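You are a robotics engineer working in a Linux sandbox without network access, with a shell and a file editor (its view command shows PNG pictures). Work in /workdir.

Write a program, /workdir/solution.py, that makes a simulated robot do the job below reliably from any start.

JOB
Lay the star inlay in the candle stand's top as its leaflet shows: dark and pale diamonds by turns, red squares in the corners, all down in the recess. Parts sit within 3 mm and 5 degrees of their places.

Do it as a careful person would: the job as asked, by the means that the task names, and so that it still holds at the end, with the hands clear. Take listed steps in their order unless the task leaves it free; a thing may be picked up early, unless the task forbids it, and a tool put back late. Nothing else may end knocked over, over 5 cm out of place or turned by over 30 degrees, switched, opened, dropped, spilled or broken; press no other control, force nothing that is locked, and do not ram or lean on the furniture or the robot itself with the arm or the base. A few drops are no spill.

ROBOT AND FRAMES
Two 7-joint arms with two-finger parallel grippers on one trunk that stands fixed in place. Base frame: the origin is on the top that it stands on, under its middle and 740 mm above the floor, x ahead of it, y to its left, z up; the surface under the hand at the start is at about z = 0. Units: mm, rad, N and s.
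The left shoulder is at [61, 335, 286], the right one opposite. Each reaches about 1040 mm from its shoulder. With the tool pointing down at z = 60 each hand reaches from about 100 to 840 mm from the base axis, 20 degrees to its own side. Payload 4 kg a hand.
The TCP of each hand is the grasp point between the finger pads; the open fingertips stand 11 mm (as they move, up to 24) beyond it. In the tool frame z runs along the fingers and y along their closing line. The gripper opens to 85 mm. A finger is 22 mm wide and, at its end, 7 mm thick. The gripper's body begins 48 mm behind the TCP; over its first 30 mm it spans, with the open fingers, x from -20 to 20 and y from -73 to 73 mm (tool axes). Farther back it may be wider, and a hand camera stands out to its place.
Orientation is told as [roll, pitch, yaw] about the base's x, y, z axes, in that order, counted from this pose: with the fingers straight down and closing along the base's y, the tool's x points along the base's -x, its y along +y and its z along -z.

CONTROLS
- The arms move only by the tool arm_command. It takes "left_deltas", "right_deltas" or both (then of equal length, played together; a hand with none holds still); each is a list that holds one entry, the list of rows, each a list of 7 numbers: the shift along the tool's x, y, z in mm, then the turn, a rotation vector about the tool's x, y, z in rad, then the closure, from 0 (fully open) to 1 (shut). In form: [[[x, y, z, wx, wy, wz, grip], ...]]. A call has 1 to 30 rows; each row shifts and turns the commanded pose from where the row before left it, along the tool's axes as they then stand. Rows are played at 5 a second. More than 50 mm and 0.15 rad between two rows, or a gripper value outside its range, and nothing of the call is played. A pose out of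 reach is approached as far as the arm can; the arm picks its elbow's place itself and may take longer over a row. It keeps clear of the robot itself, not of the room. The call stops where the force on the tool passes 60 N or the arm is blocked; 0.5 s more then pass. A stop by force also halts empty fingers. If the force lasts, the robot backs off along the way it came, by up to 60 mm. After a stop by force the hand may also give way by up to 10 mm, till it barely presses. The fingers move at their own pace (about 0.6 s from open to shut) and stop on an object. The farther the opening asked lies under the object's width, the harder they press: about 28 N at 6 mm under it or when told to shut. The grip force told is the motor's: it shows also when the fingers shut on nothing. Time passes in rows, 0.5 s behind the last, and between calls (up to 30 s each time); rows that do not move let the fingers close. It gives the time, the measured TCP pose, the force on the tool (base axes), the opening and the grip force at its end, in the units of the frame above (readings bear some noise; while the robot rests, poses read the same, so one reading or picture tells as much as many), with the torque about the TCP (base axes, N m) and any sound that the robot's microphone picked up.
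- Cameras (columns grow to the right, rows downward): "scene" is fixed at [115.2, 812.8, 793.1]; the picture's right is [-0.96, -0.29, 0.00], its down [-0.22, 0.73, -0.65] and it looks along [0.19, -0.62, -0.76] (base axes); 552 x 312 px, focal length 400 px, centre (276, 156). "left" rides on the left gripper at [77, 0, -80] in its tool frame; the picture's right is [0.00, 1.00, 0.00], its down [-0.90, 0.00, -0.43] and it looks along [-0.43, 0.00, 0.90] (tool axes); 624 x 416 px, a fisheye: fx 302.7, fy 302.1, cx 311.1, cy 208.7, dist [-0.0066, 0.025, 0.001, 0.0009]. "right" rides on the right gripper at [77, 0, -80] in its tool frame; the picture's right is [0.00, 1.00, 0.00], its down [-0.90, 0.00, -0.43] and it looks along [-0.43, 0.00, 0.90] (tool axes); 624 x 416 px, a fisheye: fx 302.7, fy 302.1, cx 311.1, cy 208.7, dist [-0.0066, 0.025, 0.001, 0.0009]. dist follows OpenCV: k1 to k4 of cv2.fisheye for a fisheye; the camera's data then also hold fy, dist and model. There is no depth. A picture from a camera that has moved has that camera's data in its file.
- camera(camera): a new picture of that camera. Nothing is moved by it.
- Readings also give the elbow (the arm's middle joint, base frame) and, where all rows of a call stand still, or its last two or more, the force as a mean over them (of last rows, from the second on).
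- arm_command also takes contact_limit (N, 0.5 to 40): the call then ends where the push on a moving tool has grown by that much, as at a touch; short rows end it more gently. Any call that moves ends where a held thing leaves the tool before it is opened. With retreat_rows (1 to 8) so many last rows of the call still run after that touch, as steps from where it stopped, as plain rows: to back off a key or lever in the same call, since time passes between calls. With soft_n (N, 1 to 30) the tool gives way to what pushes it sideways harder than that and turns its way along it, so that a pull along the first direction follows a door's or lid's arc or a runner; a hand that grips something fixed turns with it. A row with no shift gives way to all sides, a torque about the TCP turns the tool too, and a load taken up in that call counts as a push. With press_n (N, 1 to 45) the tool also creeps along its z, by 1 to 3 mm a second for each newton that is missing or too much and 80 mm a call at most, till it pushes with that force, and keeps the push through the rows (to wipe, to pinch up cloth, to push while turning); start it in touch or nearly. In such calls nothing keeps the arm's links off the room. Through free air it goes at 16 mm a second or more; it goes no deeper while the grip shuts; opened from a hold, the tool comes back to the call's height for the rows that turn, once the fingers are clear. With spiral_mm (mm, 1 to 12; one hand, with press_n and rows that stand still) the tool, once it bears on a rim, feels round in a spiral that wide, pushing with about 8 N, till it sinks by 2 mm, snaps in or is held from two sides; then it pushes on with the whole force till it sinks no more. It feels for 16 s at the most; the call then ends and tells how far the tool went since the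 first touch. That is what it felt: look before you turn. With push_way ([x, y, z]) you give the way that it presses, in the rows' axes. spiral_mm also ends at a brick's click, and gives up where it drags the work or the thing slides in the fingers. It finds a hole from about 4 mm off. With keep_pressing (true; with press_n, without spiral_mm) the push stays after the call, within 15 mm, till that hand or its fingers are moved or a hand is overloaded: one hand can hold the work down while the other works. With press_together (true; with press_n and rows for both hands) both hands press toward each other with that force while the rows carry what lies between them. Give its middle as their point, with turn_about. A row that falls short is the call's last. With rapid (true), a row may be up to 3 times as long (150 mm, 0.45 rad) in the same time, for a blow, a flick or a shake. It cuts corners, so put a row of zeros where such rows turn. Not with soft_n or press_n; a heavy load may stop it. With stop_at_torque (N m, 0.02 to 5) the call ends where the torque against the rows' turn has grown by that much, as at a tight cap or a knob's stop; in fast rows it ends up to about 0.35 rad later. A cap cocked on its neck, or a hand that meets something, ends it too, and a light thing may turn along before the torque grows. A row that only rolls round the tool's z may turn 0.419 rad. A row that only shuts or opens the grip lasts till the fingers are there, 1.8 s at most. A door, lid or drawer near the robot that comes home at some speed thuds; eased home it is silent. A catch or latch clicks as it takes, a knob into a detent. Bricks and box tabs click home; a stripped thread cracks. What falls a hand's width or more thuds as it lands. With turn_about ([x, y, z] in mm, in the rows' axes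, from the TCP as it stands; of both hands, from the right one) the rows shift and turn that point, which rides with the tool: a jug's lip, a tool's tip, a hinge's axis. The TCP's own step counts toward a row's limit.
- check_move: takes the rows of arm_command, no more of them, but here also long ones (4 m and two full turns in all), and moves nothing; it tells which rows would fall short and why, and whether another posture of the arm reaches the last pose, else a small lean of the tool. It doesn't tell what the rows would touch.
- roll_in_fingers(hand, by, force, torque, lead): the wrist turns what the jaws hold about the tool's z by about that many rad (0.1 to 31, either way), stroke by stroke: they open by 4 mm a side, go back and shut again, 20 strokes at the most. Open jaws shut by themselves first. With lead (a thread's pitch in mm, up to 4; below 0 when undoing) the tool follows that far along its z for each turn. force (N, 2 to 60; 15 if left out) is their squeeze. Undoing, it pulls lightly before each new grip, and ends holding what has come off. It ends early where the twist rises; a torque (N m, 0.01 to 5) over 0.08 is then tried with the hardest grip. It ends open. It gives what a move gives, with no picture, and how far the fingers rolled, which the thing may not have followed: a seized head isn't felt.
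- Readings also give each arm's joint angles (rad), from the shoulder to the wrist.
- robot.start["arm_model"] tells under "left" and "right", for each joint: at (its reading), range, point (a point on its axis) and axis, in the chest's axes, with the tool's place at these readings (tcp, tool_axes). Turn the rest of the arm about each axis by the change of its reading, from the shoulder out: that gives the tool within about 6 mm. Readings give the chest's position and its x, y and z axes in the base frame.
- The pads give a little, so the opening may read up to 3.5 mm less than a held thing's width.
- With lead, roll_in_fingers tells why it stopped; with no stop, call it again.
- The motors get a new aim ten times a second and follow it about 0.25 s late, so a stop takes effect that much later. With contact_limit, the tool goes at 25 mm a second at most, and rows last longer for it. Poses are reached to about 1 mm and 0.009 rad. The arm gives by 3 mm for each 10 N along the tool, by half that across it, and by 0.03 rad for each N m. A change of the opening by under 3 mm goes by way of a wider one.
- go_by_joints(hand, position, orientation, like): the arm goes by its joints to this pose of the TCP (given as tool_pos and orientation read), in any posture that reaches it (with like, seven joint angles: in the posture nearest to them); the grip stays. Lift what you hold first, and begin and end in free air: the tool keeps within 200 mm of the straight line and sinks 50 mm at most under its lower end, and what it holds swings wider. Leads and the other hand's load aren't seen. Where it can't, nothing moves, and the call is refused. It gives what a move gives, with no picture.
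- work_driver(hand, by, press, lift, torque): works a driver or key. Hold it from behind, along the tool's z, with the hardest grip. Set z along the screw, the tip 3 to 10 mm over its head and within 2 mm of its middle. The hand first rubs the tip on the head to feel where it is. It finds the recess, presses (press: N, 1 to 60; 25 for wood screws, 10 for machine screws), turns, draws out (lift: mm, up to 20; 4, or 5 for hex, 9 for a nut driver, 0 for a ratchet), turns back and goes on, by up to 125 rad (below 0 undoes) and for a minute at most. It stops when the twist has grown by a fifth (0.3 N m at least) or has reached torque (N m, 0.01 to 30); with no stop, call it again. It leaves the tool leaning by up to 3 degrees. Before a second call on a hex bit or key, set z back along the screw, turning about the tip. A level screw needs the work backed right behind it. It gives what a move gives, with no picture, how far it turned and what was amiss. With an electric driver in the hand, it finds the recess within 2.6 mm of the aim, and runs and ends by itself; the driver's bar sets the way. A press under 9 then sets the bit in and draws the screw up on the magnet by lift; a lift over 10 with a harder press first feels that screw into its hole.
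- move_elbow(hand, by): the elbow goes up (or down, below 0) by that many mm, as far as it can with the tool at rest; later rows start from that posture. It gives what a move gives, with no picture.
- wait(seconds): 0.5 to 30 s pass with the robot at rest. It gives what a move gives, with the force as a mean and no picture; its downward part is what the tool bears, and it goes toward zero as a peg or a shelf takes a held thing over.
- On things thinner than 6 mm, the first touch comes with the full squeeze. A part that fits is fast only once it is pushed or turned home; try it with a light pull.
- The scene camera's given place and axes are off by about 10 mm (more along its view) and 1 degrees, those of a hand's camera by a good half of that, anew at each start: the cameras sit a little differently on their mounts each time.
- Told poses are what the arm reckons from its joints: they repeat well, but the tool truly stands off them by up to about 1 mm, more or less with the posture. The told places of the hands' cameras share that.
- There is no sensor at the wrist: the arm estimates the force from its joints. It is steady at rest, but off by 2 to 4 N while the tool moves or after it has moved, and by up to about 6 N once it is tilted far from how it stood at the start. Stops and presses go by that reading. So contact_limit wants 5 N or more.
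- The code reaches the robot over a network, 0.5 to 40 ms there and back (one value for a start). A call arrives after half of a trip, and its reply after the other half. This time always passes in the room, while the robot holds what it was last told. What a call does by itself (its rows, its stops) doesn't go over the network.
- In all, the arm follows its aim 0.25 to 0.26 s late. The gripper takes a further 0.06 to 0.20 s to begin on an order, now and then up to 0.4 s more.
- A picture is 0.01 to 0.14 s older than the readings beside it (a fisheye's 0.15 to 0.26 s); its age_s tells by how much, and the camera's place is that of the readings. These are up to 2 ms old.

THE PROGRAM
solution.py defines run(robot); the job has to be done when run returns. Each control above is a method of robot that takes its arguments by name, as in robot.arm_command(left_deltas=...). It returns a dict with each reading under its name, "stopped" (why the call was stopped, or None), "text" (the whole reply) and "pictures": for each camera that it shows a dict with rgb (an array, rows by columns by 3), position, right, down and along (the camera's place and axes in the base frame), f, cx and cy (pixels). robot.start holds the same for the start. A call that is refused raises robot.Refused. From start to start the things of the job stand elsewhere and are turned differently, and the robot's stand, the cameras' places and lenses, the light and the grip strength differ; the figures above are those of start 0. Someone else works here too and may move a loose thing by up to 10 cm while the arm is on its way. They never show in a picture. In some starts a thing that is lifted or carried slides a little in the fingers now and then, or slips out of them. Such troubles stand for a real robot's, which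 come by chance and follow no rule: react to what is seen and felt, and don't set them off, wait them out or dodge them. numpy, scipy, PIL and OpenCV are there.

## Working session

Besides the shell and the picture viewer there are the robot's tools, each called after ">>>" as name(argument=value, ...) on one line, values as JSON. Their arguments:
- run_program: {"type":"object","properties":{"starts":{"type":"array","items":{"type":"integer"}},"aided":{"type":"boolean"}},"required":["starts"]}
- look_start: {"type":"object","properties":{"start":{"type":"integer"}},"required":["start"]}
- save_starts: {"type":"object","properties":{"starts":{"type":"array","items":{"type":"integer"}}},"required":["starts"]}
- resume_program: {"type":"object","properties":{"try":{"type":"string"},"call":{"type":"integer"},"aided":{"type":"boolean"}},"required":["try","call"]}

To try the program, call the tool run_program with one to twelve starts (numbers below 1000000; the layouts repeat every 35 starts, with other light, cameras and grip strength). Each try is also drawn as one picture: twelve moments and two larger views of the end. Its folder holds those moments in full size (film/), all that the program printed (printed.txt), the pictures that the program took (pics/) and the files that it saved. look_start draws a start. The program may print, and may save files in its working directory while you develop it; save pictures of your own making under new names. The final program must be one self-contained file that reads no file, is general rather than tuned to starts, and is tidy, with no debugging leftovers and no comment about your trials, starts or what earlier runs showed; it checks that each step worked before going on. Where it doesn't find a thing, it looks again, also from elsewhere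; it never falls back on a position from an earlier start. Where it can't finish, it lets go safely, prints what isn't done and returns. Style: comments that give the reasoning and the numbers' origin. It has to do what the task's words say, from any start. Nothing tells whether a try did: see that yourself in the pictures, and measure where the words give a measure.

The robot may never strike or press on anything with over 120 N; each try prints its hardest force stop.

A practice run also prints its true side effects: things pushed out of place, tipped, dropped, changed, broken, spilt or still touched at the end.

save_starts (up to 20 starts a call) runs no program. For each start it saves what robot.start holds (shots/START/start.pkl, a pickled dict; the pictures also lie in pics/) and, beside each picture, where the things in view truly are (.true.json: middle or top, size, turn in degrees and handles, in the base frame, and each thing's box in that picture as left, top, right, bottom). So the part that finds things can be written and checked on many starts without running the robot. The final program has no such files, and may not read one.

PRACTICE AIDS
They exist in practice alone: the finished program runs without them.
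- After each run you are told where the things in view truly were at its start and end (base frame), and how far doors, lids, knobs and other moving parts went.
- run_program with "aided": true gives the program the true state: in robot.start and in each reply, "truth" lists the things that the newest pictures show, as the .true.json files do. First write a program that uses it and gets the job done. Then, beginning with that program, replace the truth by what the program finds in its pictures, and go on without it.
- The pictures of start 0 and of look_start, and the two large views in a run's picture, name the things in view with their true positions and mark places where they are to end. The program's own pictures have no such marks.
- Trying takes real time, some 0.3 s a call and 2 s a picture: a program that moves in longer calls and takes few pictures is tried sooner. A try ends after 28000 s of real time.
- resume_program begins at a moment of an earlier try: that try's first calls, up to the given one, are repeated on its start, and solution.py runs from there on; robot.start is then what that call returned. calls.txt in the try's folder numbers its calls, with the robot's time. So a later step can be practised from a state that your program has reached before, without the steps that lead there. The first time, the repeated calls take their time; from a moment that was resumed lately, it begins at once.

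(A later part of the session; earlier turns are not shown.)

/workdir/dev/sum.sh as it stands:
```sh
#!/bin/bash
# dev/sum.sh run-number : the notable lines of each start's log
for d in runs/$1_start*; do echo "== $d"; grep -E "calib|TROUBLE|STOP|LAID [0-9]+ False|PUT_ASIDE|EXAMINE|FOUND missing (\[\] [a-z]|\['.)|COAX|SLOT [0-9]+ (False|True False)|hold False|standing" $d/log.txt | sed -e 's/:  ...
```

View /workdir/runs/027_start67/film.png

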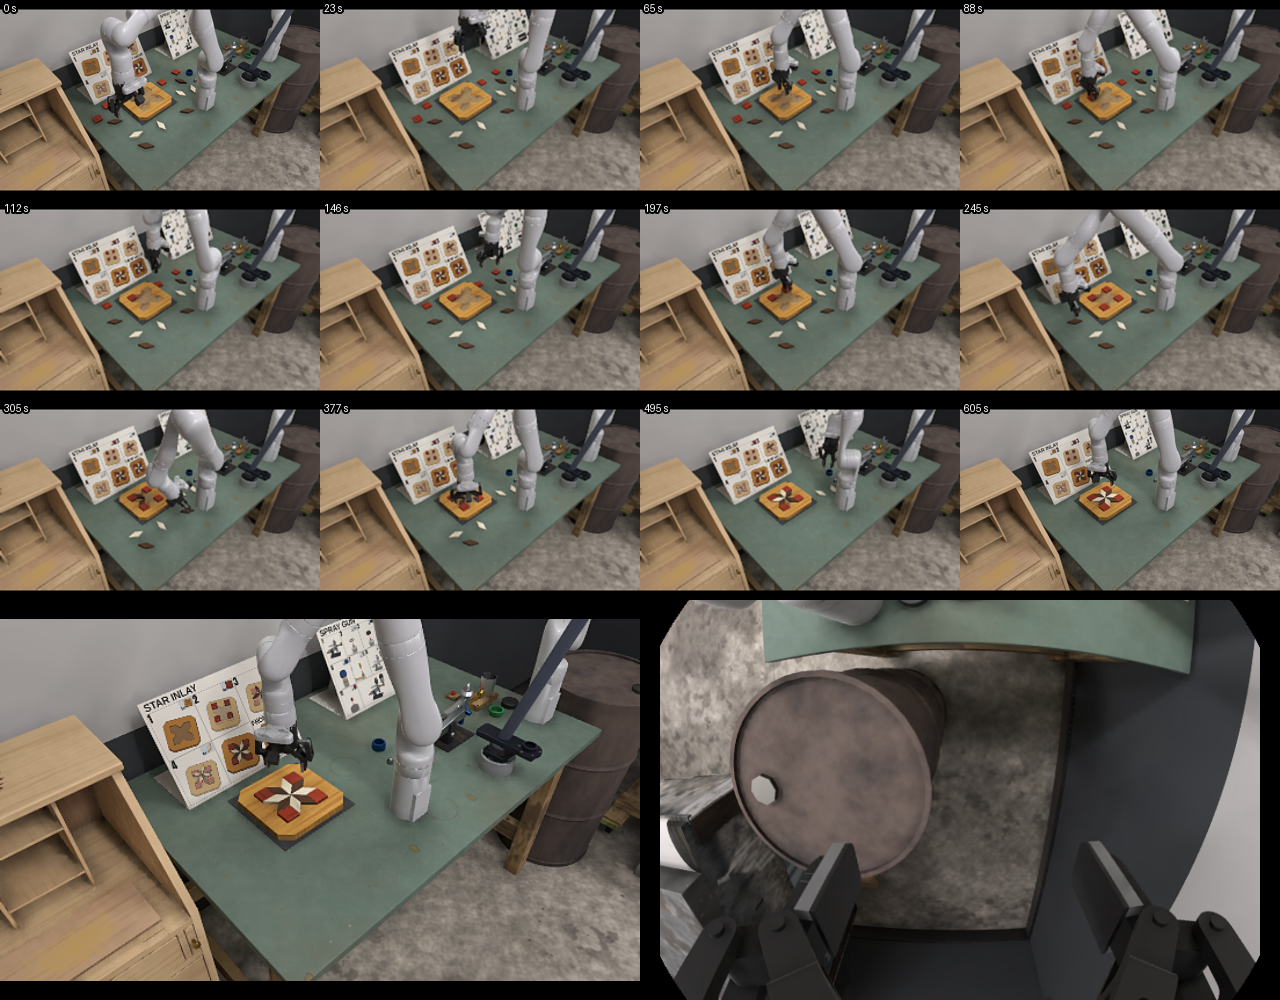

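```bash
cd /workdir && dev/sum.sh 027 2>&1 | cut -c1-200 | head -90; ls shots | tr '\n' ' '; grep -h -A6 -i "inlay leaflet" shots/23/pics/*.true.json | head -40
```

```text
== runs/027_start65
  54.4 calib [ 1.6  -2.19 14.4   0.37 -0.2   3.08  0.51 -0.42 -1.   -5.71] (283.9 443.1 24.1 y1.5 t0.0) dis 0.27
 172.3 PUT_ASIDE
 212.9 TROUBLE a red square has slid in the fingers (244.4 393.8 51.7 y-178.6 t17.8)
 213.9 PUT_ASIDE
 521.0 TROUBLE a pale diamond has slid in the fingers (273.5 413.8 92.2 y-133.4 t10.1)
 522.0 PUT_ASIDE
 532.5 STOP stopped in row 14 (left hand) (380.8 200.2 34.3 y157.4 t10.4) [-0.9, 0.0, 3.3]
 650.6 STOP stopped in row 8 (left hand): the held thing left the tool; the commanded pose is now the measured one (253.0 451.9 59.9 y-43.5 t33.8) [-0.7, 0.9, 2.1]
 652.2 TROUBLE a pale diamond slipped out of the fingers (253.1 450.9 59.5 y-43.3 t33.7)
 672.7   SLOT 9 True False col 0.9861111111111112 | [ 3.55  1.01 -0.  ] [ 0.  0. -0.] s0.58 n38 | [4.75 1.29 0.37] [ 1.8 -0.8 -0.1] s0.62 n41
 672.7   FOUND missing [] p(242.6 455.1 38.1 y161.8 t26.4)
 672.7 COAX pale (-39.2 13.1 13.8 y160.8 t26.3) -> (-34.8 14.6 8.0 y157.1 t0.0)
 689.6 STOP stopped in row 14 (left hand) (243.4 455.3 65.7 y71.8 t15.0) [0.4, 0.0, 2.9]
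 690.9 STOP stopped in row 4 (left hand) (243.5 455.4 65.7 y71.8 t15.0) [0.5, -0.1, 2.5]
 696.2   COAXED -0.17 [3.8, -2.5, 10.8] t: 696.2 left_tool_pos: [246.0, 458.5, 57.8] left_orientation: [-0.012, 0.257, 1.248] left_force: [3.8, -2.5, 10.8] left_ft_torque
== runs/027_start66
  55.3 calib [ 6.24  0.22 -2.78 -0.98  1.97  2.96 -0.04 -1.18 -0.43 -6.03] (291.8 537.2 24.0 y2.3 t0.1) dis 0.18
  80.3 TROUBLE a red square has slid in the fingers (339.8 585.6 87.4 y92.3 t0.3)
  81.3 PUT_ASIDE
  92.1 STOP stopped in row 14 (left hand) (-35.9 624.2 36.1 y-150.0 t0.2) [-1.3, 0.0, 7.2]
  93.3 STOP stopped in row 3 (left hand) (-36.0 624.1 36.0 y-150.0 t0.4) [-1.3, 0.1, 1.2]
  93.3 TROUBLE a red square slipped out of the fingers (-36.0 624.1 36.0 y-150.0 t0.4)
 115.3   standing red -1.00 False
 115.3   FOUND missing ['red'] 
 115.3 EXAMINE [-35.98 624.11  36.02]
 191.7 TROUBLE a red square is no longer where it was (409.0 718.9 83.0 y21.5 t0.4)
 210.9   standing red -1.00 False
 210.9   FOUND missing ['red'] 
 210.9 EXAMINE [413.23 720.38  13.  ]
 385.9 TROUBLE the dark diamond sits badly in the fingers (313.7 719.5 84.2 y-169.5 t0.2)
 386.9 PUT_ASIDE
 602.9 TROUBLE the left arm was stopped: stopped (left hand): the held thing left the tool; the commanded pose is now the measured one (342.1 454.8 86.9 y-175.2 t0.2)
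== runs/027_start67
  54.0 calib [-6.64 -2.46 -1.85 -6.18 -6.62  5.46  0.2   0.31 -0.3  -4.34] (290.3 544.0 24.0 y0.0 t0.1) dis 0.22
 108.8 TROUBLE a red square has slid in the fingers (341.3 492.1 86.7 y90.0 t0.1)
 109.8 PUT_ASIDE
 112.1 TROUBLE the left arm was stopped: stopped (left hand): the held thing left the tool; the commanded pose is now the measured one (387.5 388.9 98.0 y76.0 t0.1)
 128.8   standing red 0.57 (347.9 411.3 22.7 y-13.2 t87.8)
 128.8 EXAMINE [387.38 389.1   97.91]
 349.0 PUT_ASIDE
 351.4 TROUBLE the left arm was stopped: stopped (left hand): the held thing left the tool; the commanded pose is now the measured one (49.7 632.8 81.7 y-159.7 t0.1)
 369.3   standing dark 0.89 (326.5 533.7 38.0 y-25.0 t34.8)
 369.3   FOUND missing [] dR(326.5 533.7 38.0 y-25.0 t34.8)
 369.3 EXAMINE [ 49.72 632.94  81.72]
== runs/027_start68
  56.7 calib [ 3.27  4.59 -2.91  4.99  3.68  8.55 -0.72 -0.88 -0.07 -7.27] (290.3 445.2 24.0 y-0.0 t0.1) dis 0.16
 226.6 TROUBLE the dark diamond sits badly in the fingers (295.2 647.3 84.5 y-179.6 t0.3)
 227.5 PUT_ASIDE
 396.0 PUT_ASIDE
 508.6 TROUBLE a pale diamond has slid in the fingers (305.0 481.2 89.3 y-135.9 t0.3)
 509.6 PUT_ASIDE
 514.1 TROUBLE the left arm was stopped: stopped (left hand): the held thing left the tool; the commanded pose is now the measured one (343.6 322.5 162.1 y156.1 t0.5)
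 531.0   FOUND missing [] p(338.3 355.0 37.0 y148.8 t0.0)
 531.0 EXAMINE [343.23 322.77 162.42]
 549.3   FOUND missing [] p(338.3 355.0 37.0 y148.8 t0.0)
== runs/027_start69
  52.0 calib [-0.58  1.38 -8.02  0.02 -5.91 -0.86  2.44 -0.18  0.32 -2.89] (289.7 553.8 23.9 y-1.7 t0.1) dis 0.25
 203.3 TROUBLE a red square has slid in the fingers (241.8 608.0 52.1 y-91.5 t9.8)
 204.3 PUT_ASIDE
 260.4 TROUBLE the left arm was stopped: stopped (left hand): the held thing left the tool; the commanded pose is now the measured one (231.7 612.0 87.0 y-179.2 t0.2)
 276.4   SLOT 1 True False col 0.9722222222222222 | [-1.43 -0.2  -0.  ] [ 0. -0. -0.] s0.21 n15 | [-1.37 -0.55 -0.2 ] [-0.6 -2.4 -0.3] s0.21 n15
 276.4   FOUND missing [] r(244.9 608.8 35.4 y31.2 t7.6)
 297.7 PUT_ASIDE
 354.8 TROUBLE a dark diamond has slid in the fingers (280.5 587.2 88.5 y-46.4 t0.1)
 355.8 PUT_ASIDE
 365.3 STOP stopped in row 14 (left hand) (-13.4 703.1 32.6 y22.4 t0.3) [1.4, 0.5, 2.3]
 498.6 PUT_ASIDE
 714.3 TROUBLE a pale diamond has slid in the fingers (279.0 522.5 58.7 y-137.1 t25.8)
 715.3 PUT_ASIDE
== runs/027_start93
  54.0 calib [-2.85 -7.45 -5.26  1.63  1.67  5.44  2.76 -2.18  0.14 -0.78] (340.6 194.7 23.8 y0.0 t0.1) dis 0.26
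 138.7 TROUBLE the fingers missed a red square (542.8 -118.8 29.7 y61.0 t10.1)
 160.4 EXAMINE [ 540.83 -122.18   12.99]
 390.5 PUT_ASIDE
0 1 10 11 12 13 14 15 16 17 18 19 2 20 21 22 23 24 25 26 27 28 29 3 30 31 32 33 34 35 36 37 38 39 4 5 6 7 8 9 {"time_s": 0.0, "things": [{"name": "candle stand top", "centre": [340.0, 195.0, 14.0], "size": [230.0, 230.0, 21.0], "yaw": -90.0, "tilt": 0, "foot_top_z": [3.0, 24.0], "box": [13, -32, 218, 182]}, {"name": "walnut diamond", "centre": [161.0, 437.0, 7.0], "size": [76.0, 32.0, 13.0], "yaw": 16.0, "tilt": 0, "foot_top_z": [0.0, 13.0], "box": [284, -109, 314, -50]}, {"name": "holly diamond", "centre": [268.0, 396.0, 7.0], "size": [76.0, 32.0, 13.0], "yaw": 1.0, "tilt": 0, "foot_top_z": [0.0, 13.0], "box": [243, -27, 279, 41]}, {"name": "walnut diamond", "centre": [401.0, 357.0, 7.0], "size": [76.0, 32.0, 13.0], "yaw": 6.0, "tilt": 0, "foot_top_z": [0.0, 13.0], "box": [215, 89, 246, 155]}, {"name": "holly diamond", "centre": [353.0, 486.0, 7.0], "size": [76.0, 32.0, 13.0], "yaw": -173.0, "tilt": 0, "foot_top_z": [0.0, 13.0], "box": [328, 46, 359, 113]}, {"name": "walnut diamond", "centre": [253.0, -7.0, 7.0], "size": [76.0, 32.0, 13.0], "yaw": 3.0, "tilt": 0, "foot_top_z": [0.0, 13.0], "box": [-13, 15, 31, 86]}, {"name": "holly diamond", "centre": [241.0, -71.0, 7.0], "size": [76.0, 32.0, 13.0], "yaw": -164.0, "tilt": 0, "foot_top_z": [0.0, 13.0], "box": [-32, 21, 9, 87]}, {"name": "walnut diamond", "centre": [350.0, -100.0, 7.0], "size": [76.0, 32.0, 13.0], "yaw": -178.0, "tilt": 0, "foot_top_z": [0.0, 13.0], "box": [-27, 93, 3, 147]}, {"name": "holly diamond", "centre": [366.0, -2.0, 7.0], "size": [76.0, 32.0, 13.0], "yaw": -3.0, "tilt": 0, "foot_top_z": [0.0, 13.0], "box": [8, 94, 35, 150]}, {"name": "padauk square", "centre": [614.0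, 496.0, 7.0], "size": [41.0, 41.0, 13.0], "yaw": 137.0, "tilt": 0, "foot_top_z": [0.0, 13.0], "box": [320, 254, 363, 290]}, {"name": "padauk square", "centre": [430.0, 416.0, 7.0], "size": [41.0, 41.0, 13.0], "yaw": -95.0, "tilt": 0, "foot_top_z": [0.0, 13.0], "box": [262, 126, 301, 165]}, {"name": "padauk square", "centre": [450.0, -34.0, 7.0], "size": [41.0, 41.0, 13.0], "yaw": 149.0, "tilt": 0, "foot_top_z": [0.0, 13.0], "box": [11, 155, 34, 191]}, {"name": "padauk square", "centre": [540.0, -122.0, 7.0], "size": [41.0, 41.0, 13.0], "yaw": 151.0, "tilt": 0, "foot_top_z": [0.0, 13.0], "box": [2, 206, 21, 235]}, {"name": "retaining ring", "centre": [347.0, -165.0, 12.0], "size": [44.0, 44.0, 24.0], "yaw": -90.0, "tilt": 0, "foot_top_z": [0.0, 24.0], "box": [-41, 108, -18, 141]}, {"name": "inlay leaflet", "centre": [610.0, 209.0, 133.0], "size": [420.0, 193.0, 265.0], "yaw": -94.0, "tilt": 0, "foot_top_z": [0.0, 265.0], "box": [-45, 198, 296, 471]}, {"name": "fluid nozzle", "centre": [273.0, -135.0, 11.0], "size": [19.0, 22.0, 22.0], "yaw": -90.0, "tilt": 0, "foot_top_z": [0.0, 23.0], "box": [-33, 72, -22, 90]}]}
--
{"time_s": 0.0, "things": [{"name": "candle stand top", "centre": [340.0, 195.0, 14.0], "size": [230.0, 230.0, 21.0], "yaw": -90.0, "tilt": 0, "foot_top_z": [3.0, 24.0], "box": [375, 28, 546, 196]}, {"name": "walnut diamond", "centre": [161.0, 437.0, 7.0], "size": [76.0, 32.0, 13.0], "yaw": 16.0, "tilt": 0, "foot_top_z": [0.0, 13.0], "box": [567, 6, 600, 62]}, {"name": "holly diamond", "centre": [268.0, 396.0, 7.0], "size": [76.0, 32.0, 13.0], "yaw": 1.0, "tilt": 0, "foot_top_z": [0.0, 13.0], "box": [548, 64, 576, 117]}, {"name": "walnut diamond", "centre": [401.0, 357.0, 7.0], "size": [76.0, 32.0, 13.0], "yaw": 6.0, "tilt": 0, "foot_top_z": [0.0, 13.0], "box":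 [523, 140, 543, 185]}, {"name": "holly diamond", "centre": [353.0, 486.0, 7.0], "size": [76.0, 32.0, 13.0], "yaw": -173.0, "tilt": 0, "foot_top_z": [0.0, 13.0], "box": [575, 121, 594, 165]}, {"name": "walnut diamond", "centre": [253.0, -7.0, 7.0], "size": [76.0, 32.0, 13.0], "yaw": 3.0, "tilt": 0, "foot_top_z": [0.0, 13.0], "box": [315, 19, 340, 76]}, {"name": "holly diamond", "centre": [241.0, -71.0, 7.0], "size": [76.0, 32.0, 13.0], "yaw": -164.0, "tilt": 0, "foot_top_z": [0.0, 13.0], "box": [265, 13, 290, 66]}, {"name": "walnut diamond", "centre": [350.0, -100.0, 7.0], "size": [76.0, 32.0, 13.0], "yaw": -178.0, "tilt": 0, "foot_top_z": [0.0, 13.0], "box": [247, 90, 272, 145]}, {"name": "holly diamond", "centre": [366.0, -2.0, 7.0], "size": [76.0, 32.0, 13.0], "yaw": -3.0, "tilt": 0, "foot_top_z": [0.0, 13.0], "box": [318, 101, 342, 154]}, {"name": "padauk square", "centre": [614.0, 496.0, 7.0], "size": [41.0, 41.0, 13.0], "yaw": 137.0, "tilt": 0, "foot_top_z": [0.0, 13.0], "box": [549, 248, 561, 268]}, {"name": "padauk square", "centre": [430.0, 416.0, 7.0], "size": [41.0, 41.0, 13.0], "yaw": -95.0, "tilt": 0, "foot_top_z": [0.0, 13.0], "box": [539, 166, 565, 193]}, {"name": "padauk square", "centre": [450.0, -34.0, 7.0], "size": [41.0, 41.0, 13.0], "yaw": 149.0, "tilt": 0, "foot_top_z": [0.0, 13.0], "box": [287, 166, 326, 203]}, {"name": "padauk square", "centre": [540.0, -122.0, 7.0], "size": [41.0, 41.0, 13.0], "yaw": 151.0, "tilt": 0, "foot_top_z": [0.0, 13.0], "box": [236, 219, 270, 251]}, {"name": "retaining ring", "centre": [347.0, -165.0, 12.0], "size": [44.0, 44.0, 24.0], "yaw": -90.0, "tilt": 0, "foot_top_z": [0.0, 24.0], "box": [197, 102, 230, 135]}, {"name": "inlay leaflet", "centre": [610.0, 209.0, 133.0], "size": [420.0, 193.0, 265.0], "yaw": -94.0, "tilt":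 0, "foot_top_z": [0.0, 265.0], "box": [320, 212, 605, 433]}, {"name": "fluid nozzle", "centre": [273.0, -135.0, 11.0], "size": [19.0, 22.0, 22.0], "yaw": -90.0, "tilt": 0, "foot_top_z": [0.0, 23.0], "box": [223, 56, 241, 73]}]}
--
{"time_s": 0.0, "things": [{"name": "candle stand top", "centre": [340.0, 195.0, 14.0], "size": [230.0, 230.0, 21.0], "yaw": -90.0, "tilt": 0, "foot_top_z": [3.0, 24.0], "box": [230, 132, 301, 201]}, {"name": "walnut diamond", "centre": [161.0, 437.0, 7.0], "size": [76.0, 32.0, 13.0], "yaw": 16.0, "tilt": 0, "foot_top_z": [0.0, 13.0]}, {"name": "holly diamond", "centre": [268.0, 396.0, 7.0], "size": [76.0, 32.0, 13.0], "yaw": 1.0, "tilt": 0, "foot_top_z": [0.0, 13.0], "box": [206, 162, 215, 180]}, {"name": "walnut diamond", "centre": [401.0, 357.0, 7.0], "size": [76.0, 32.0, 13.0], "yaw": 6.0, "tilt": 0, "foot_top_z": [0.0, 13.0], "box": [227, 132, 235, 151]}, {"name": "holly diamond", "centre": [353.0, 486.0, 7.0], "size": [76.0, 32.0, 13.0], "yaw": -173.0, "tilt": 0, "foot_top_z": [0.0, 13.0]}, {"name": "walnut diamond", "centre": [253.0, -7.0, 7.0], "size": [76.0, 32.0, 13.0], "yaw": 3.0, "tilt": 0, "foot_top_z": [0.0, 13.0], "box": [309, 192, 318, 211]}, {"name": "holly diamond", "centre": [241.0, -71.0, 7.0], "size": [76.0, 32.0, 13.0], "yaw": -164.0, "tilt": 0, "foot_top_z": [0.0, 13.0], "box": [326, 198, 335, 219]}, {"name": "walnut diamond", "centre": [350.0, -100.0, 7.0], "size": [76.0, 32.0, 13.0], "yaw": -178.0, "tilt": 0, "foot_top_z": [0.0, 13.0], "box": [339, 173, 348, 192]}, {"name": "holly diamond", "centre": [366.0, -2.0, 7.0], "size": [76.0, 32.0, 13.0], "yaw": -3.0, "tilt": 0, "foot_top_z": [0.0, 13.0], "box": [314, 163, 323, 181]}, {"name": "padauk square", "centre": [614.0, 496.0, 7.0], "size": [41.0, 41.0, 13.0], "yaw": 137.0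, "tilt": 0, "foot_top_z": [0.0, 13.0], "box": [210, 82, 221, 95]}, {"name": "padauk square", "centre": [430.0, 416.0, 7.0], "size": [41.0, 41.0, 13.0], "yaw": -95.0, "tilt": 0, "foot_top_z": [0.0, 13.0], "box": [212, 125, 226, 138]}, {"name": "padauk square", "centre": [450.0, -34.0, 7.0], "size": [41.0, 41.0, 13.0], "yaw": 149.0, "tilt": 0, "foot_top_z": [0.0, 13.0], "box": [324, 147, 338, 161]}, {"name": "padauk square", "centre": [540.0, -122.0, 7.0], "size": [41.0, 41.0, 13.0], "yaw": 151.0, "tilt": 0, "foot_top_z": [0.0, 13.0]}, {"name": "retaining ring", "centre": [347.0, -165.0, 12.0], "size": [44.0, 44.0, 24.0], "yaw": -90.0, "tilt": 0, "foot_top_z": [0.0, 24.0], "box": [354, 181, 367, 193]}, {"name": "inlay leaflet", "centre": [610.0, 209.0, 133.0], "size": [420.0, 193.0, 265.0], "yaw": -94.0, "tilt": 0, "foot_top_z": [0.0, 265.0], "box": [224, 37, 347, 140]}, {"name": "fluid nozzle", "centre": [273.0, -135.0, 11.0], "size": [19.0, 22.0, 22.0], "yaw": -90.0, "tilt": 0, "foot_top_z": [0.0, 23.0]}]}
```

```bash
cd /workdir && tail -22 runs/027_start67/log.txt | cut -c1-200; python3 dev/show.py runs/027_start67 91 92 -s 1.5 2>&1 | tail -3
```

```text
 578.0   top True (289.9 543.8 23.8 y0.2 t0.1) sup 0.90 n49
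 578.0   kept 1.00
 581.0   settled True [-0.25 -0.15 -0.54] rot [ 2.22 -2.66  1.19] F [0.1, 3.1, -0.1]
 583.4 look 88 tool (275.5 517.8 58.4 y89.8 t34.2) w 29.1
 583.4   top True (289.7 543.8 24.0 y0.2 t0.1) sup 0.84 n50
 583.4   kept 1.00
 586.9 look 89 tool (275.9 547.5 115.5 y90.0 t33.8) w 35.3
 586.9   top True (290.3 543.8 23.8 y0.1 t0.0) sup 0.88 n59
 586.9   LAID 10 True exp [-1.06  0.26] -0.4 | [-0.87  0.77 -0.  ] [ 0.   0.  -0.1] s1.00 n24
 586.9 INSPECT
 594.3 look 90 tool (283.9 537.0 131.6 y132.5 t5.4) w 85.1
 598.8 look 91 tool (293.4 534.8 131.7 y-161.9 t5.5) w 85.1
 605.0 look 92 tool (297.3 548.5 131.9 y-54.9 t5.8) w 85.1
 605.0   top True (290.3 543.7 24.0 y0.1 t0.0) sup 0.89 n104
 605.0   top True (290.4 543.8 24.1 y0.1 t0.0) sup 0.88 n94
 605.0   top True (290.3 544.0 24.1 y0.2 t0.1) sup 0.93 n99
 605.0   SLOT 8 True True col 1.0 | [0.4  0.29 0.  ] [ 0.   0.  -1.4] s0.77 n51 | [0.07 0.66 0.81] [-5.  -0.3 -1. ] s0.96 n69
 605.0   SLOT 9 True True col 1.0 | [-0.5   0.61  0.  ] [-0.  0.  1.] s0.83 n55 | [-0.26  0.57  0.86] [-3.7  1.6  1.3] s0.98 n59
 605.0   SLOT 10 True True col 1.0 | [-0.28  0.64  0.  ] [0.  0.  0.1] s0.95 n57 | [-0.21  0.63  0.6 ] [ 2.7  1.3 -0.3] s1.00 n60
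 605.0   SLOT 11 True True col 1.0 | [-0.74  0.52  0.  ] [-0.   0.  -1.3] s0.98 n59 | [-0.68  0.52  0.34] [ 0.4  0.3 -1.3] s0.98 n59
 605.0   loose 
 605.0   FOUND missing [] 
```

```bash
cd /workdir && rm -rf dev/src_027 && cp -r dev/src dev/src_027 && cat dev/src/a_geometry.py && sed -n 1,290p dev/src/b_vision.py
```

```text
import itertools

import cv2
import numpy as np
from scipy import ndimage, optimize
from scipy.spatial.transform import Rotation

# --------------------------------------------------------------------------------------
# Geometry. Lengths are in mm, angles in rad, poses are 4 x 4 matrices.
# --------------------------------------------------------------------------------------

UP = np.array([0.0, 0.0, 1.0])
TOOL_DOWN = np.diag([-1.0, 1.0, -1.0])      # the tool's axes at roll = pitch = yaw = 0


def pose(place=(0, 0, 0), axes=None):
    T = np.eye(4)
    T[:3, 3] = place
    if axes is not None:
        T[:3, :3] = axes
    return T


def turn(vector):
    return Rotation.from_rotvec(vector).as_matrix()


def flat_pose(x, y, z, yaw):
    return pose((x, y, z), turn(yaw * UP))


def inverse(T):
    return pose(-T[:3, :3].T @ T[:3, 3], T[:3, :3].T)


def carry(T, points):
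    return np.asarray(points, float) @ T[:3, :3].T + T[:3, 3]


def raised(T, by):
    return pose(by * UP) @ T


def nudged(T, step):
    """T shifted by step[:3] and turned by step[3:], both in its own axes."""
    return T @ pose(step[:3], turn(step[3:]))


def step_between(A, B):
    """The step that nudges A into B."""
    D = inverse(A) @ B
    return np.r_[D[:3, 3], Rotation.from_matrix(D[:3, :3]).as_rotvec()]


def yaw_of(T):
    return np.arctan2(T[1, 0], T[0, 0])


def tilt_of(T):
    return np.arccos(np.clip(T[2, 2], -1, 1))


def wrap(angle, period=2 * np.pi):
    return (angle + period / 2) % period - period / 2


def length(vectors):
    return np.linalg.norm(vectors, axis=-1)


def unit(vectors):
    return vectors / (length(vectors)[..., None] + 1e-12)


def fourfold(points):
    """The points and their copies after one, two and three quarter turns."""
    z = np.array([complex(*p) for p in points])
    z = np.concatenate([z * 1j ** k for k in range(4)])
    return np.c_[z.real, z.imag]


class Prism:
    """An upright convex prism. Its frame lies in the middle of its top face."""

    def __init__(self, corners, height, period=2 * np.pi):
        self.corners = np.array(corners, float)             # counter-clockwise
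        self.height = height
        self.period = period                                # the turn that maps it on itself
        sides = unit(np.roll(self.corners, -1, 0) - self.corners)
        self.normals = np.c_[sides[:, 1], -sides[:, 0]]
        self.offsets = (self.normals * self.corners).sum(1)

    def outside(self, points):
        """How far points (own frame) lie outside the outline, seen from above."""
        return (np.asarray(points)[..., :2] @ self.normals.T - self.offsets).max(-1)

    def outline(self, count, margin=0.0, z=0.0):
        """count points on each side, and the outward normals there."""
        return outline_points(self.corners, count, margin, z)

    def vertices(self):
        flat = np.c_[self.corners, np.zeros(len(self.corners))]
        return np.vstack([flat, flat - self.height * UP])

    def hides(self, T, eye, points, grow=0.0):
        """Which points the prism, standing at T, hides from the eye."""
        back = inverse(T)
        eye, points = carry(back, eye), carry(back, points)
        planes = np.vstack([np.c_[self.normals, np.zeros(len(self.normals))], UP, -UP])
        room = np.r_[self.offsets, 0, self.height] + grow - planes @ eye
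        rate = (points - eye) @ planes.T
        rate[np.abs(rate) < 1e-9] = 1e-9
        t = room / rate
        enters = np.where(rate < 0, t, 0).max(1)
        leaves = np.where(rate > 0, t, 1).min(1)
        return enters < np.minimum(leaves, 1)


def outline_points(corners, count, margin=0.0, z=0.0):
    ends = np.roll(corners, -1, 0)
    t = np.linspace(margin, 1 - margin, count)[None, :, None]
    points = (corners[:, None] * (1 - t) + ends[:, None] * t).reshape(-1, 2)
    sides = unit(ends - corners)
    normals = np.repeat(np.c_[sides[:, 1], -sides[:, 0], 0 * sides[:, 0]], count, 0)
    return np.c_[points, np.full(len(points), z)], normals


def block(x, y, height):
    """A box with these half widths."""
    return Prism([(x, -y), (x, y), (-x, y), (-x, -y)], height)


# The work, as measured in the hand cameras and by touch. The star is drawn on a grid of
# 45-degree rhombi; each part is cut a little under its cell, the recess a little over.
GRID = 42.0
PART_PLAY = 0.3
WALL_PLAY = 0.5
THICKNESS = 13.0
BEVEL = 0.8                                 # on the parts' upper and lower edges
RECESS_DEPTH = 5.0
PAD = 3.0                                   # the top lies on a pad, which juts out beside it
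RIM_HEIGHT = 24.0                           # above the bench
HALF_DIAGONAL = GRID / np.sqrt(2)
EIGHTH = np.pi / 8

SQUARE_WIDTH = GRID - 2 * PART_PLAY
DIAMOND_WIDTH = HALF_DIAGONAL - 2 * PART_PLAY           # across two parallel sides
TIP, WAIST = DIAMOND_WIDTH / 2 / np.sin(EIGHTH), DIAMOND_WIDTH / 2 / np.cos(EIGHTH)
SQUARE = Prism(fourfold([(SQUARE_WIDTH / 2, SQUARE_WIDTH / 2)]), THICKNESS, np.pi / 2)
DIAMOND = Prism([(TIP, 0), (0, WAIST), (-TIP, 0), (0, -WAIST)], THICKNESS, np.pi)
SHAPE = {"red": SQUARE, "dark": DIAMOND, "pale": DIAMOND}
WIDTH = {"red": SQUARE_WIDTH, "dark": DIAMOND_WIDTH, "pale": DIAMOND_WIDTH}
NAME = {"red": "red square", "dark": "dark diamond", "pale": "pale diamond"}

TOP = Prism(fourfold([(115, 85), (85, 115)]), 21.0, np.pi / 2)
WALL = GRID + HALF_DIAGONAL + WALL_PLAY
SHOULDER = HALF_DIAGONAL + WALL_PLAY * (1 - np.sqrt(2))
RECESS = fourfold([(GRID + WALL_PLAY * np.sqrt(2), 0), (WALL, SHOULDER), (WALL, WALL),
                   (SHOULDER, WALL)])
LAID = THICKNESS - RECESS_DEPTH             # how far a laid part stands over the rim


def inside_recess(points):
    """How far points (the top's frame) lie inside the recess's wall."""
    x, y = np.abs(points[..., 0]), np.abs(points[..., 1])
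    return np.minimum(WALL - np.maximum(x, y), (RECESS[0, 0] - np.abs(x - y)) / np.sqrt(2))


# --------------------------------------------------------------------------------------
# Seeing
# --------------------------------------------------------------------------------------

# A tone is (log green, log red/green, log blue/green) less the same of the bench's green
# top, which takes out each camera's brightness and colour cast. Each surface's tones lie
# along a line, from how it looks in shade to how it looks with a lamp's sheen on it. The
# third entry is the spread round that line, which covers the grain and the arms' shadows.
TONES = {"bench": ((-0.45, 0.02, 0.0), (0.1, 0.0, 0.0), (0.38, 0.07, 0.085)),
         "pad": ((-0.95, 0.11, 0.15), (-0.55, 0.11, 0.15), (0.3, 0.13, 0.12)),
         "rim": ((-0.15, 0.47, -0.63), (0.35, 0.37, -0.38), (0.65, 0.11, 0.14)),
         "red": ((-0.95, 1.08, -0.32), (-0.3, 0.64, 0.04), (0.8, 0.16, 0.16)),
         "dark": ((-0.9, 0.46, -0.23), (-0.5, 0.29, 0.01), (0.55, 0.1, 0.11)),
         "pale": ((0.1, 0.19, -0.06), (0.8, 0.09, 0.01), (0.4, 0.09, 0.1))}
# The parts' sides lie in shade and take on the colour of what they stand on.
SIDE_TONES = {"red": ((-1.7, 0.9, -0.35), (-0.6, 0.95, -0.2), (0.7, 0.45, 0.35)),
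              "dark": ((-1.7, 0.4, -0.3), (-0.7, 0.36, -0.2), (0.6, 0.22, 0.28)),
              "pale": ((-0.8, 0.22, -0.2), (0.3, 0.16, -0.08), (0.5, 0.11, 0.16))}


def tone_of(rgb):
    logs = np.log(np.maximum(rgb, 0) + 4)
    return np.stack([logs[..., 1], logs[..., 0] - logs[..., 1], logs[..., 2] - logs[..., 1]], -1)


def likeness(tone, surface, tones=TONES):
    """Near 1 within the surface's spread, falling to 0 soon beyond it."""
    shade, sheen, spread = np.float32(tones[surface])
    off, line = (tone - shade) / spread, (sheen - shade) / spread
    along = off @ line
    share = np.clip(along / (line @ line), 0, 1)
    distance = np.einsum("...k,...k", off, off) - share * (2 * along - share * (line @ line))
    return 1 / (1 + distance * distance * distance)


def bench_tone_in(tone, before):
    """The bench is the least red of all large surfaces, under any colour cast. Where a picture
    shows too little of it, the tone from before stays."""
    tones = tone[::3, ::3].reshape(-1, 3)
    large = 0.04 * len(tones)
    tones = tones[(tones[:, 0] > 3.7) & (tones[:, 1] + tones[:, 2] < -0.05) & (tones[:, 2] < 0.15)]
    for red in np.arange(-0.45, before[1] + 0.03, 0.02):
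        near = tones[np.abs(tones[:, 1] - red) < 0.035]
        if len(near) > large:
            for _ in range(3):
                near = tones[np.abs(tones - np.median(near, 0))[:, 1:].max(1) < 0.06]
            if len(near) > large:
                return np.median(near, 0)
    return before


def fingertip(opening):
    """How far the fingertips stand beyond the TCP. They swing on 57 mm links, and that
    arc joins the told 24 mm (shut) and 11 mm (open)."""
    return -32.85 + np.sqrt(57.15 ** 2 - (opening / 2 - 5.87) ** 2)


def hand_blocks(opening):
    """The hand as its own camera sees it: pads, their holders, links and body."""
    tip = fingertip(opening)
    blocks = [(block(20, 75, 40), pose((0, 0, -62)))]
    for side in (-1, 1):
        for half_x, inner, outer, behind in ((11, 0, 7, 0), (7, 6, 15, 9), (13, 2, 22, 34),
                                             (20, 2, 34, 43), (20, 2, 48, 55)):
            blocks.append((block(half_x, (outer - inner) / 2, 38),
                           pose((0, side * (opening + inner + outer) / 2, tip - behind))))
    return blocks


class Lens:
    """A camera's optics and its place on its mount; calibration corrects both."""

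    def __init__(self, picture, mount):
        self.told = np.array([picture["f"], picture.get("fy", picture["f"]),
                              picture["cx"], picture["cy"]])
        self.dist = picture.get("dist")
        self.told_mount = mount
        self.bench_tone = np.float32([4.7, 0.25, -0.1])     # redder than any, till it is seen
        self.correct(np.zeros(10))

    def correct(self, change):
        """change: the mount's step, then focal scale, centre shift and extra distortion."""
        self.change = np.array(change)
        self.mount = nudged(self.told_mount, self.change[:6])
        self.focal = self.told[:2] * (1 + self.change[6])
        self.centre = self.told[2:] + self.change[7:9]

    def pixels(self, points):
        """Where points, given in the camera's axes, fall in the picture."""
        if self.dist is None:
            scale = 1 / np.maximum(points[..., 2], 1e-3)
        else:
            radius = np.hypot(points[..., 0], points[..., 1]) + 1e-9
            angle = np.arctan2(radius, points[..., 2])
            k, a = self.dist, angle * angle
            bend = k[0] + self.change[9] + a * (k[1] + a * (k[2] + a * k[3]))
            scale = angle * (1 + a * bend) / radius
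        return points[..., :2] * scale[..., None] * self.focal + self.centre


def told_camera_pose(picture):
    axes = np.array([picture["right"], picture["down"], picture["along"]], float).T
    return pose(picture["position"], Rotation.from_matrix(axes).as_matrix())


class View:
    """One picture, with the pose of the tool that carried the camera."""

    def __init__(self, picture, lens, opening=None):
        self.lens = lens
        self.tool = told_camera_pose(picture) @ inverse(lens.told_mount)
        self.rgb = np.asarray(picture["rgb"], np.float32)
        self.size = np.array(self.rgb.shape[1::-1])
        self.hand = [] if opening is None else [(shape, self.tool @ T)
                                                for shape, T in hand_blocks(opening)]
        tone = tone_of(cv2.GaussianBlur(self.rgb, (0, 0), 1.0))
        self.bench_tone = lens.bench_tone = bench_tone_in(tone, lens.bench_tone)
        self.tone = tone - self.bench_tone
        self.hand_mask = None

    @property
    def camera(self):
        return self.tool @ self.lens.mount

    def shift(self, by):
        """Corrects the pose that the picture was taken from."""
        self.tool = by @ self.tool
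        self.hand = [(shape, by @ T) for shape, T in self.hand]

    def project(self, points):
        return self.lens.pixels(carry(inverse(self.camera), points))

    def in_frame(self, pixels, border=4):
        # The fisheye's image circle ends about 335 px from the centre.
        return (((pixels >= border) & (pixels <= self.size - 1 - border)).all(-1)
                & (length(pixels - self.size / 2) < 325))

    def sees(self, points, others=()):
        """Which points are in sight. The hand counts as a bit larger than it is, as its model is
        rough, and other bodies as smaller by their bevels."""
        seen = self.in_frame(self.project(points))
        for bodies, grow in ((self.hand, 1.0), (others, -BEVEL)):
            for shape, T in bodies:
                seen &= ~shape.hides(T, self.camera[:3, 3], points, grow)
        return seen

    def unhidden(self, bodies=()):
        """A map of the pixels that neither the hand nor these bodies cover."""
        if self.hand_mask is None:
            self.hand_mask = self.covered(self.hand)
        return np.float32(~(self.hand_mask | self.covered(bodies)))

    def covered(self, bodies):
        """The mask of the pixels that these prisms cover."""
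        mask = np.zeros(self.rgb.shape[:2], np.uint8)
        for shape, T in bodies:
            lower, upper = (carry(T, shape.outline(8, z=z)[0]) for z in (-shape.height, 0))
            local = carry(inverse(self.camera), np.vstack([lower, (lower + upper) / 2, upper]))
            local = local[local[:, 2] > 0.25 * length(local)]
            if len(local) > 2:
                hull = cv2.convexHull(np.int32(np.round(self.lens.pixels(local))))
                cv2.fillConvexPoly(mask, hull, 1)
        return mask > 0

    def sample(self, image, pixels):
        grid = np.float32(pixels).reshape(len(pixels), -1, 2)
        values = cv2.remap(image, grid[..., 0], grid[..., 1], cv2.INTER_LINEAR)
        return values.reshape(pixels.shape[:-1] + image.shape[2:])


class Edges:
    """Points on a body's edges (own frame), with the direction in which its colour ends."""

    def __init__(self, surface, points, normals):
        self.surface, self.points, self.normals = surface, points, normals

    def where(self, keep):
        return Edges(self.surface, self.points[keep], self.normals[keep])

    def moved(self, T):
        return Edges(self.surface, carry(T, self.points), self.normals @ T[:3, :3].T)


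def part_edges(view, kind, T, others, sunk=False, count=6, inner=True):
    """A part's visible edges: those of its top, and the lower ones of the sides in view,
    unless it is sunk in the recess, whose wall may hide them. Without the inner ones, which
    a sheen on the face shifts by the bevel's width, only the silhouette is left."""
    upper, normals = SHAPE[kind].outline(count, 0.85 / count, z=-BEVEL)
    lower = upper - (THICKNESS - 2 * BEVEL) * UP
    facing = ((carry(inverse(T), view.camera[:3, 3]) - upper) * normals).sum(1) > 0
    # A side that shows as a sliver blurs its two edges into one; neither is used then.
    _, across = edge_pixels(view, Edges(kind, upper, normals), T)
    depth = ((view.project(carry(T, lower)) - view.project(carry(T, upper))) * across).sum(1)
    wide = np.abs(depth) > 3
    edges = Edges(kind, np.vstack([upper, lower]), np.vstack([normals, normals]))
    edges = edges.where(np.r_[~facing | wide & inner, facing & wide & (not sunk)])
    return edges.where(view.sees(carry(T, edges.points), others))


def top_edges(view, T, others):
    """The visible edges of the top's face: the recess's rim and the outer outline."""
    inner, outer = outline_points(RECESS, 5, 0.14), TOP.outline(9, 0.08)
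    # Where an outer side is in view, it is the same wood and shows no clear edge.
    away = ((carry(inverse(T), view.camera[:3, 3]) - outer[0]) * outer[1]).sum(1) < 0
    edges = Edges("rim", np.vstack([inner[0], outer[0][away]]),
                  np.vstack([-inner[1], outer[1][away]]))
    return edges.where(view.sees(carry(T, edges.points), others))


def edge_pixels(view, edges, T):
    """The edge points in the picture, and the unit normals of their edges there."""
    at = view.project(carry(T, edges.points))
    along = unit(view.project(carry(T, edges.points + np.cross(UP, edges.normals))) - at)
    across = np.c_[along[:, 1], -along[:, 0]]
    outward = view.project(carry(T, edges.points + edges.normals)) - at
    return at, across * np.sign((across * outward).sum(1))[:, None]


PROFILE_STEP = 0.5                          # px between the samples across an edge


def edge_strengths(view, edges, at, across, reach):
    """For offsets across each edge: the colour gradient, where the body's colour lies
    just inside it. Seven samples along the edge average the grain away."""
    pad = 8
    count = int(reach / PROFILE_STEP) + pad
    offsets = PROFILE_STEP * np.arange(-count, count + 1)
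    along = np.c_[-across[:, 1], across[:, 0]]
    pixels = (at[:, None, None] + across[:, None, None] * offsets[:, None, None]
              + along[:, None, None] * np.linspace(-3, 3, 7)[:, None])
    profile = view.sample(view.rgb, pixels).mean(2)
    slope = length(ndimage.gaussian_filter1d(profile, 1.5, axis=1, order=1)) / PROFILE_STEP
    tone = tone_of(profile) - view.bench_tone
    inside = likeness(tone, edges.surface)
    lower = edges.points[:, 2] < -THICKNESS / 2
    if lower.any():
        inside[lower] = likeness(tone[lower], edges.surface, SIDE_TONES)
    inside = np.maximum(np.roll(inside, 3, 1), np.roll(inside, 5, 1))
    return offsets[pad:-pad], slope[:, pad:-pad], inside[:, pad:-pad]


def find_edges(view, edges, T, reach):
    """The nearest clear edge to each predicted one, to a fraction of a pixel, and its weight."""
    at, across = edge_pixels(view, edges, T)
    offsets, slope, inside = edge_strengths(view, edges, at, across, reach + PROFILE_STEP)
    left, middle, right = slope[:, :-2], slope[:, 1:-1], slope[:, 2:]
    clear = inside[:, 1:-1] * middle / (middle + 8) * ((middle >= left) & (middle > right))
    best = (clear * np.exp(-(offsets[1:-1] / reach) ** 2)).argmax(1)
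    pick = np.arange(len(at)), best
    bend = np.minimum(left[pick] - 2 * middle[pick] + right[pick], -1e-6)
    offset = offsets[best + 1] + PROFILE_STEP * np.clip((left[pick] - right[pick]) / (2 * bend), -1, 1)
    return at + across * offset[:, None], across, np.where(clear[pick] > 0.15, clear[pick], 0)


def edge_jacobian(view, edges, T):
    """How far each edge moves across itself (px) for a unit nudge of the body."""
    at, across = edge_pixels(view, edges, T)
    sizes = np.array([0.1, 0.1, 0.1, 1e-3, 1e-3, 1e-3])
    moved = [view.project(carry(nudged(T, step), edges.points)) for step in np.diag(sizes)]
    return ((np.array(moved) - at) * across).sum(-1).T / sizes


def search_pose(sights, T, spans):
    """The best of a grid of nudges within the spans, so that the fit starts on the right edges.
    Sights are pairs of a picture and the body's edges in it."""
    jacobians = [edge_jacobian(*sight, T) for sight in sights]
    spans = np.array(spans, float)
    counts = np.minimum(np.ceil(np.abs(np.vstack(jacobians)).max(0) * spans / 1.2), 12).astype(int)
    steps = np.stack(np.meshgrid(*[np.linspace(-s, s, 2 * n + 1) for s, n in zip(spans, counts)]),
                     -1).reshape(-1, 6)
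    scores = []
    for sight, J in zip(sights, jacobians):
        moves = J @ steps.T
        offsets, slope, inside = edge_strengths(*sight, *edge_pixels(*sight, T), np.abs(moves).max() + 1)
        strength = ndimage.gaussian_filter1d(inside * slope ** 2 / (slope ** 2 + 15 ** 2), 1.5, axis=1)
        scores.append(np.take_along_axis(strength, np.int32(np.round((moves - offsets[0]) / PROFILE_STEP)), 1))
    score = np.vstack(scores).mean(0) - 0.01 * ((steps / np.maximum(spans, 1e-9)) ** 2).sum(1)
    return nudged(T, steps[score.argmax()])


def flat_spans(shift, swing):
    return shift, shift, 0, 0, 0, swing


EDGE_NOISE = 0.8            # px; generous, as the errors along one edge are not independent


class Fit:
```

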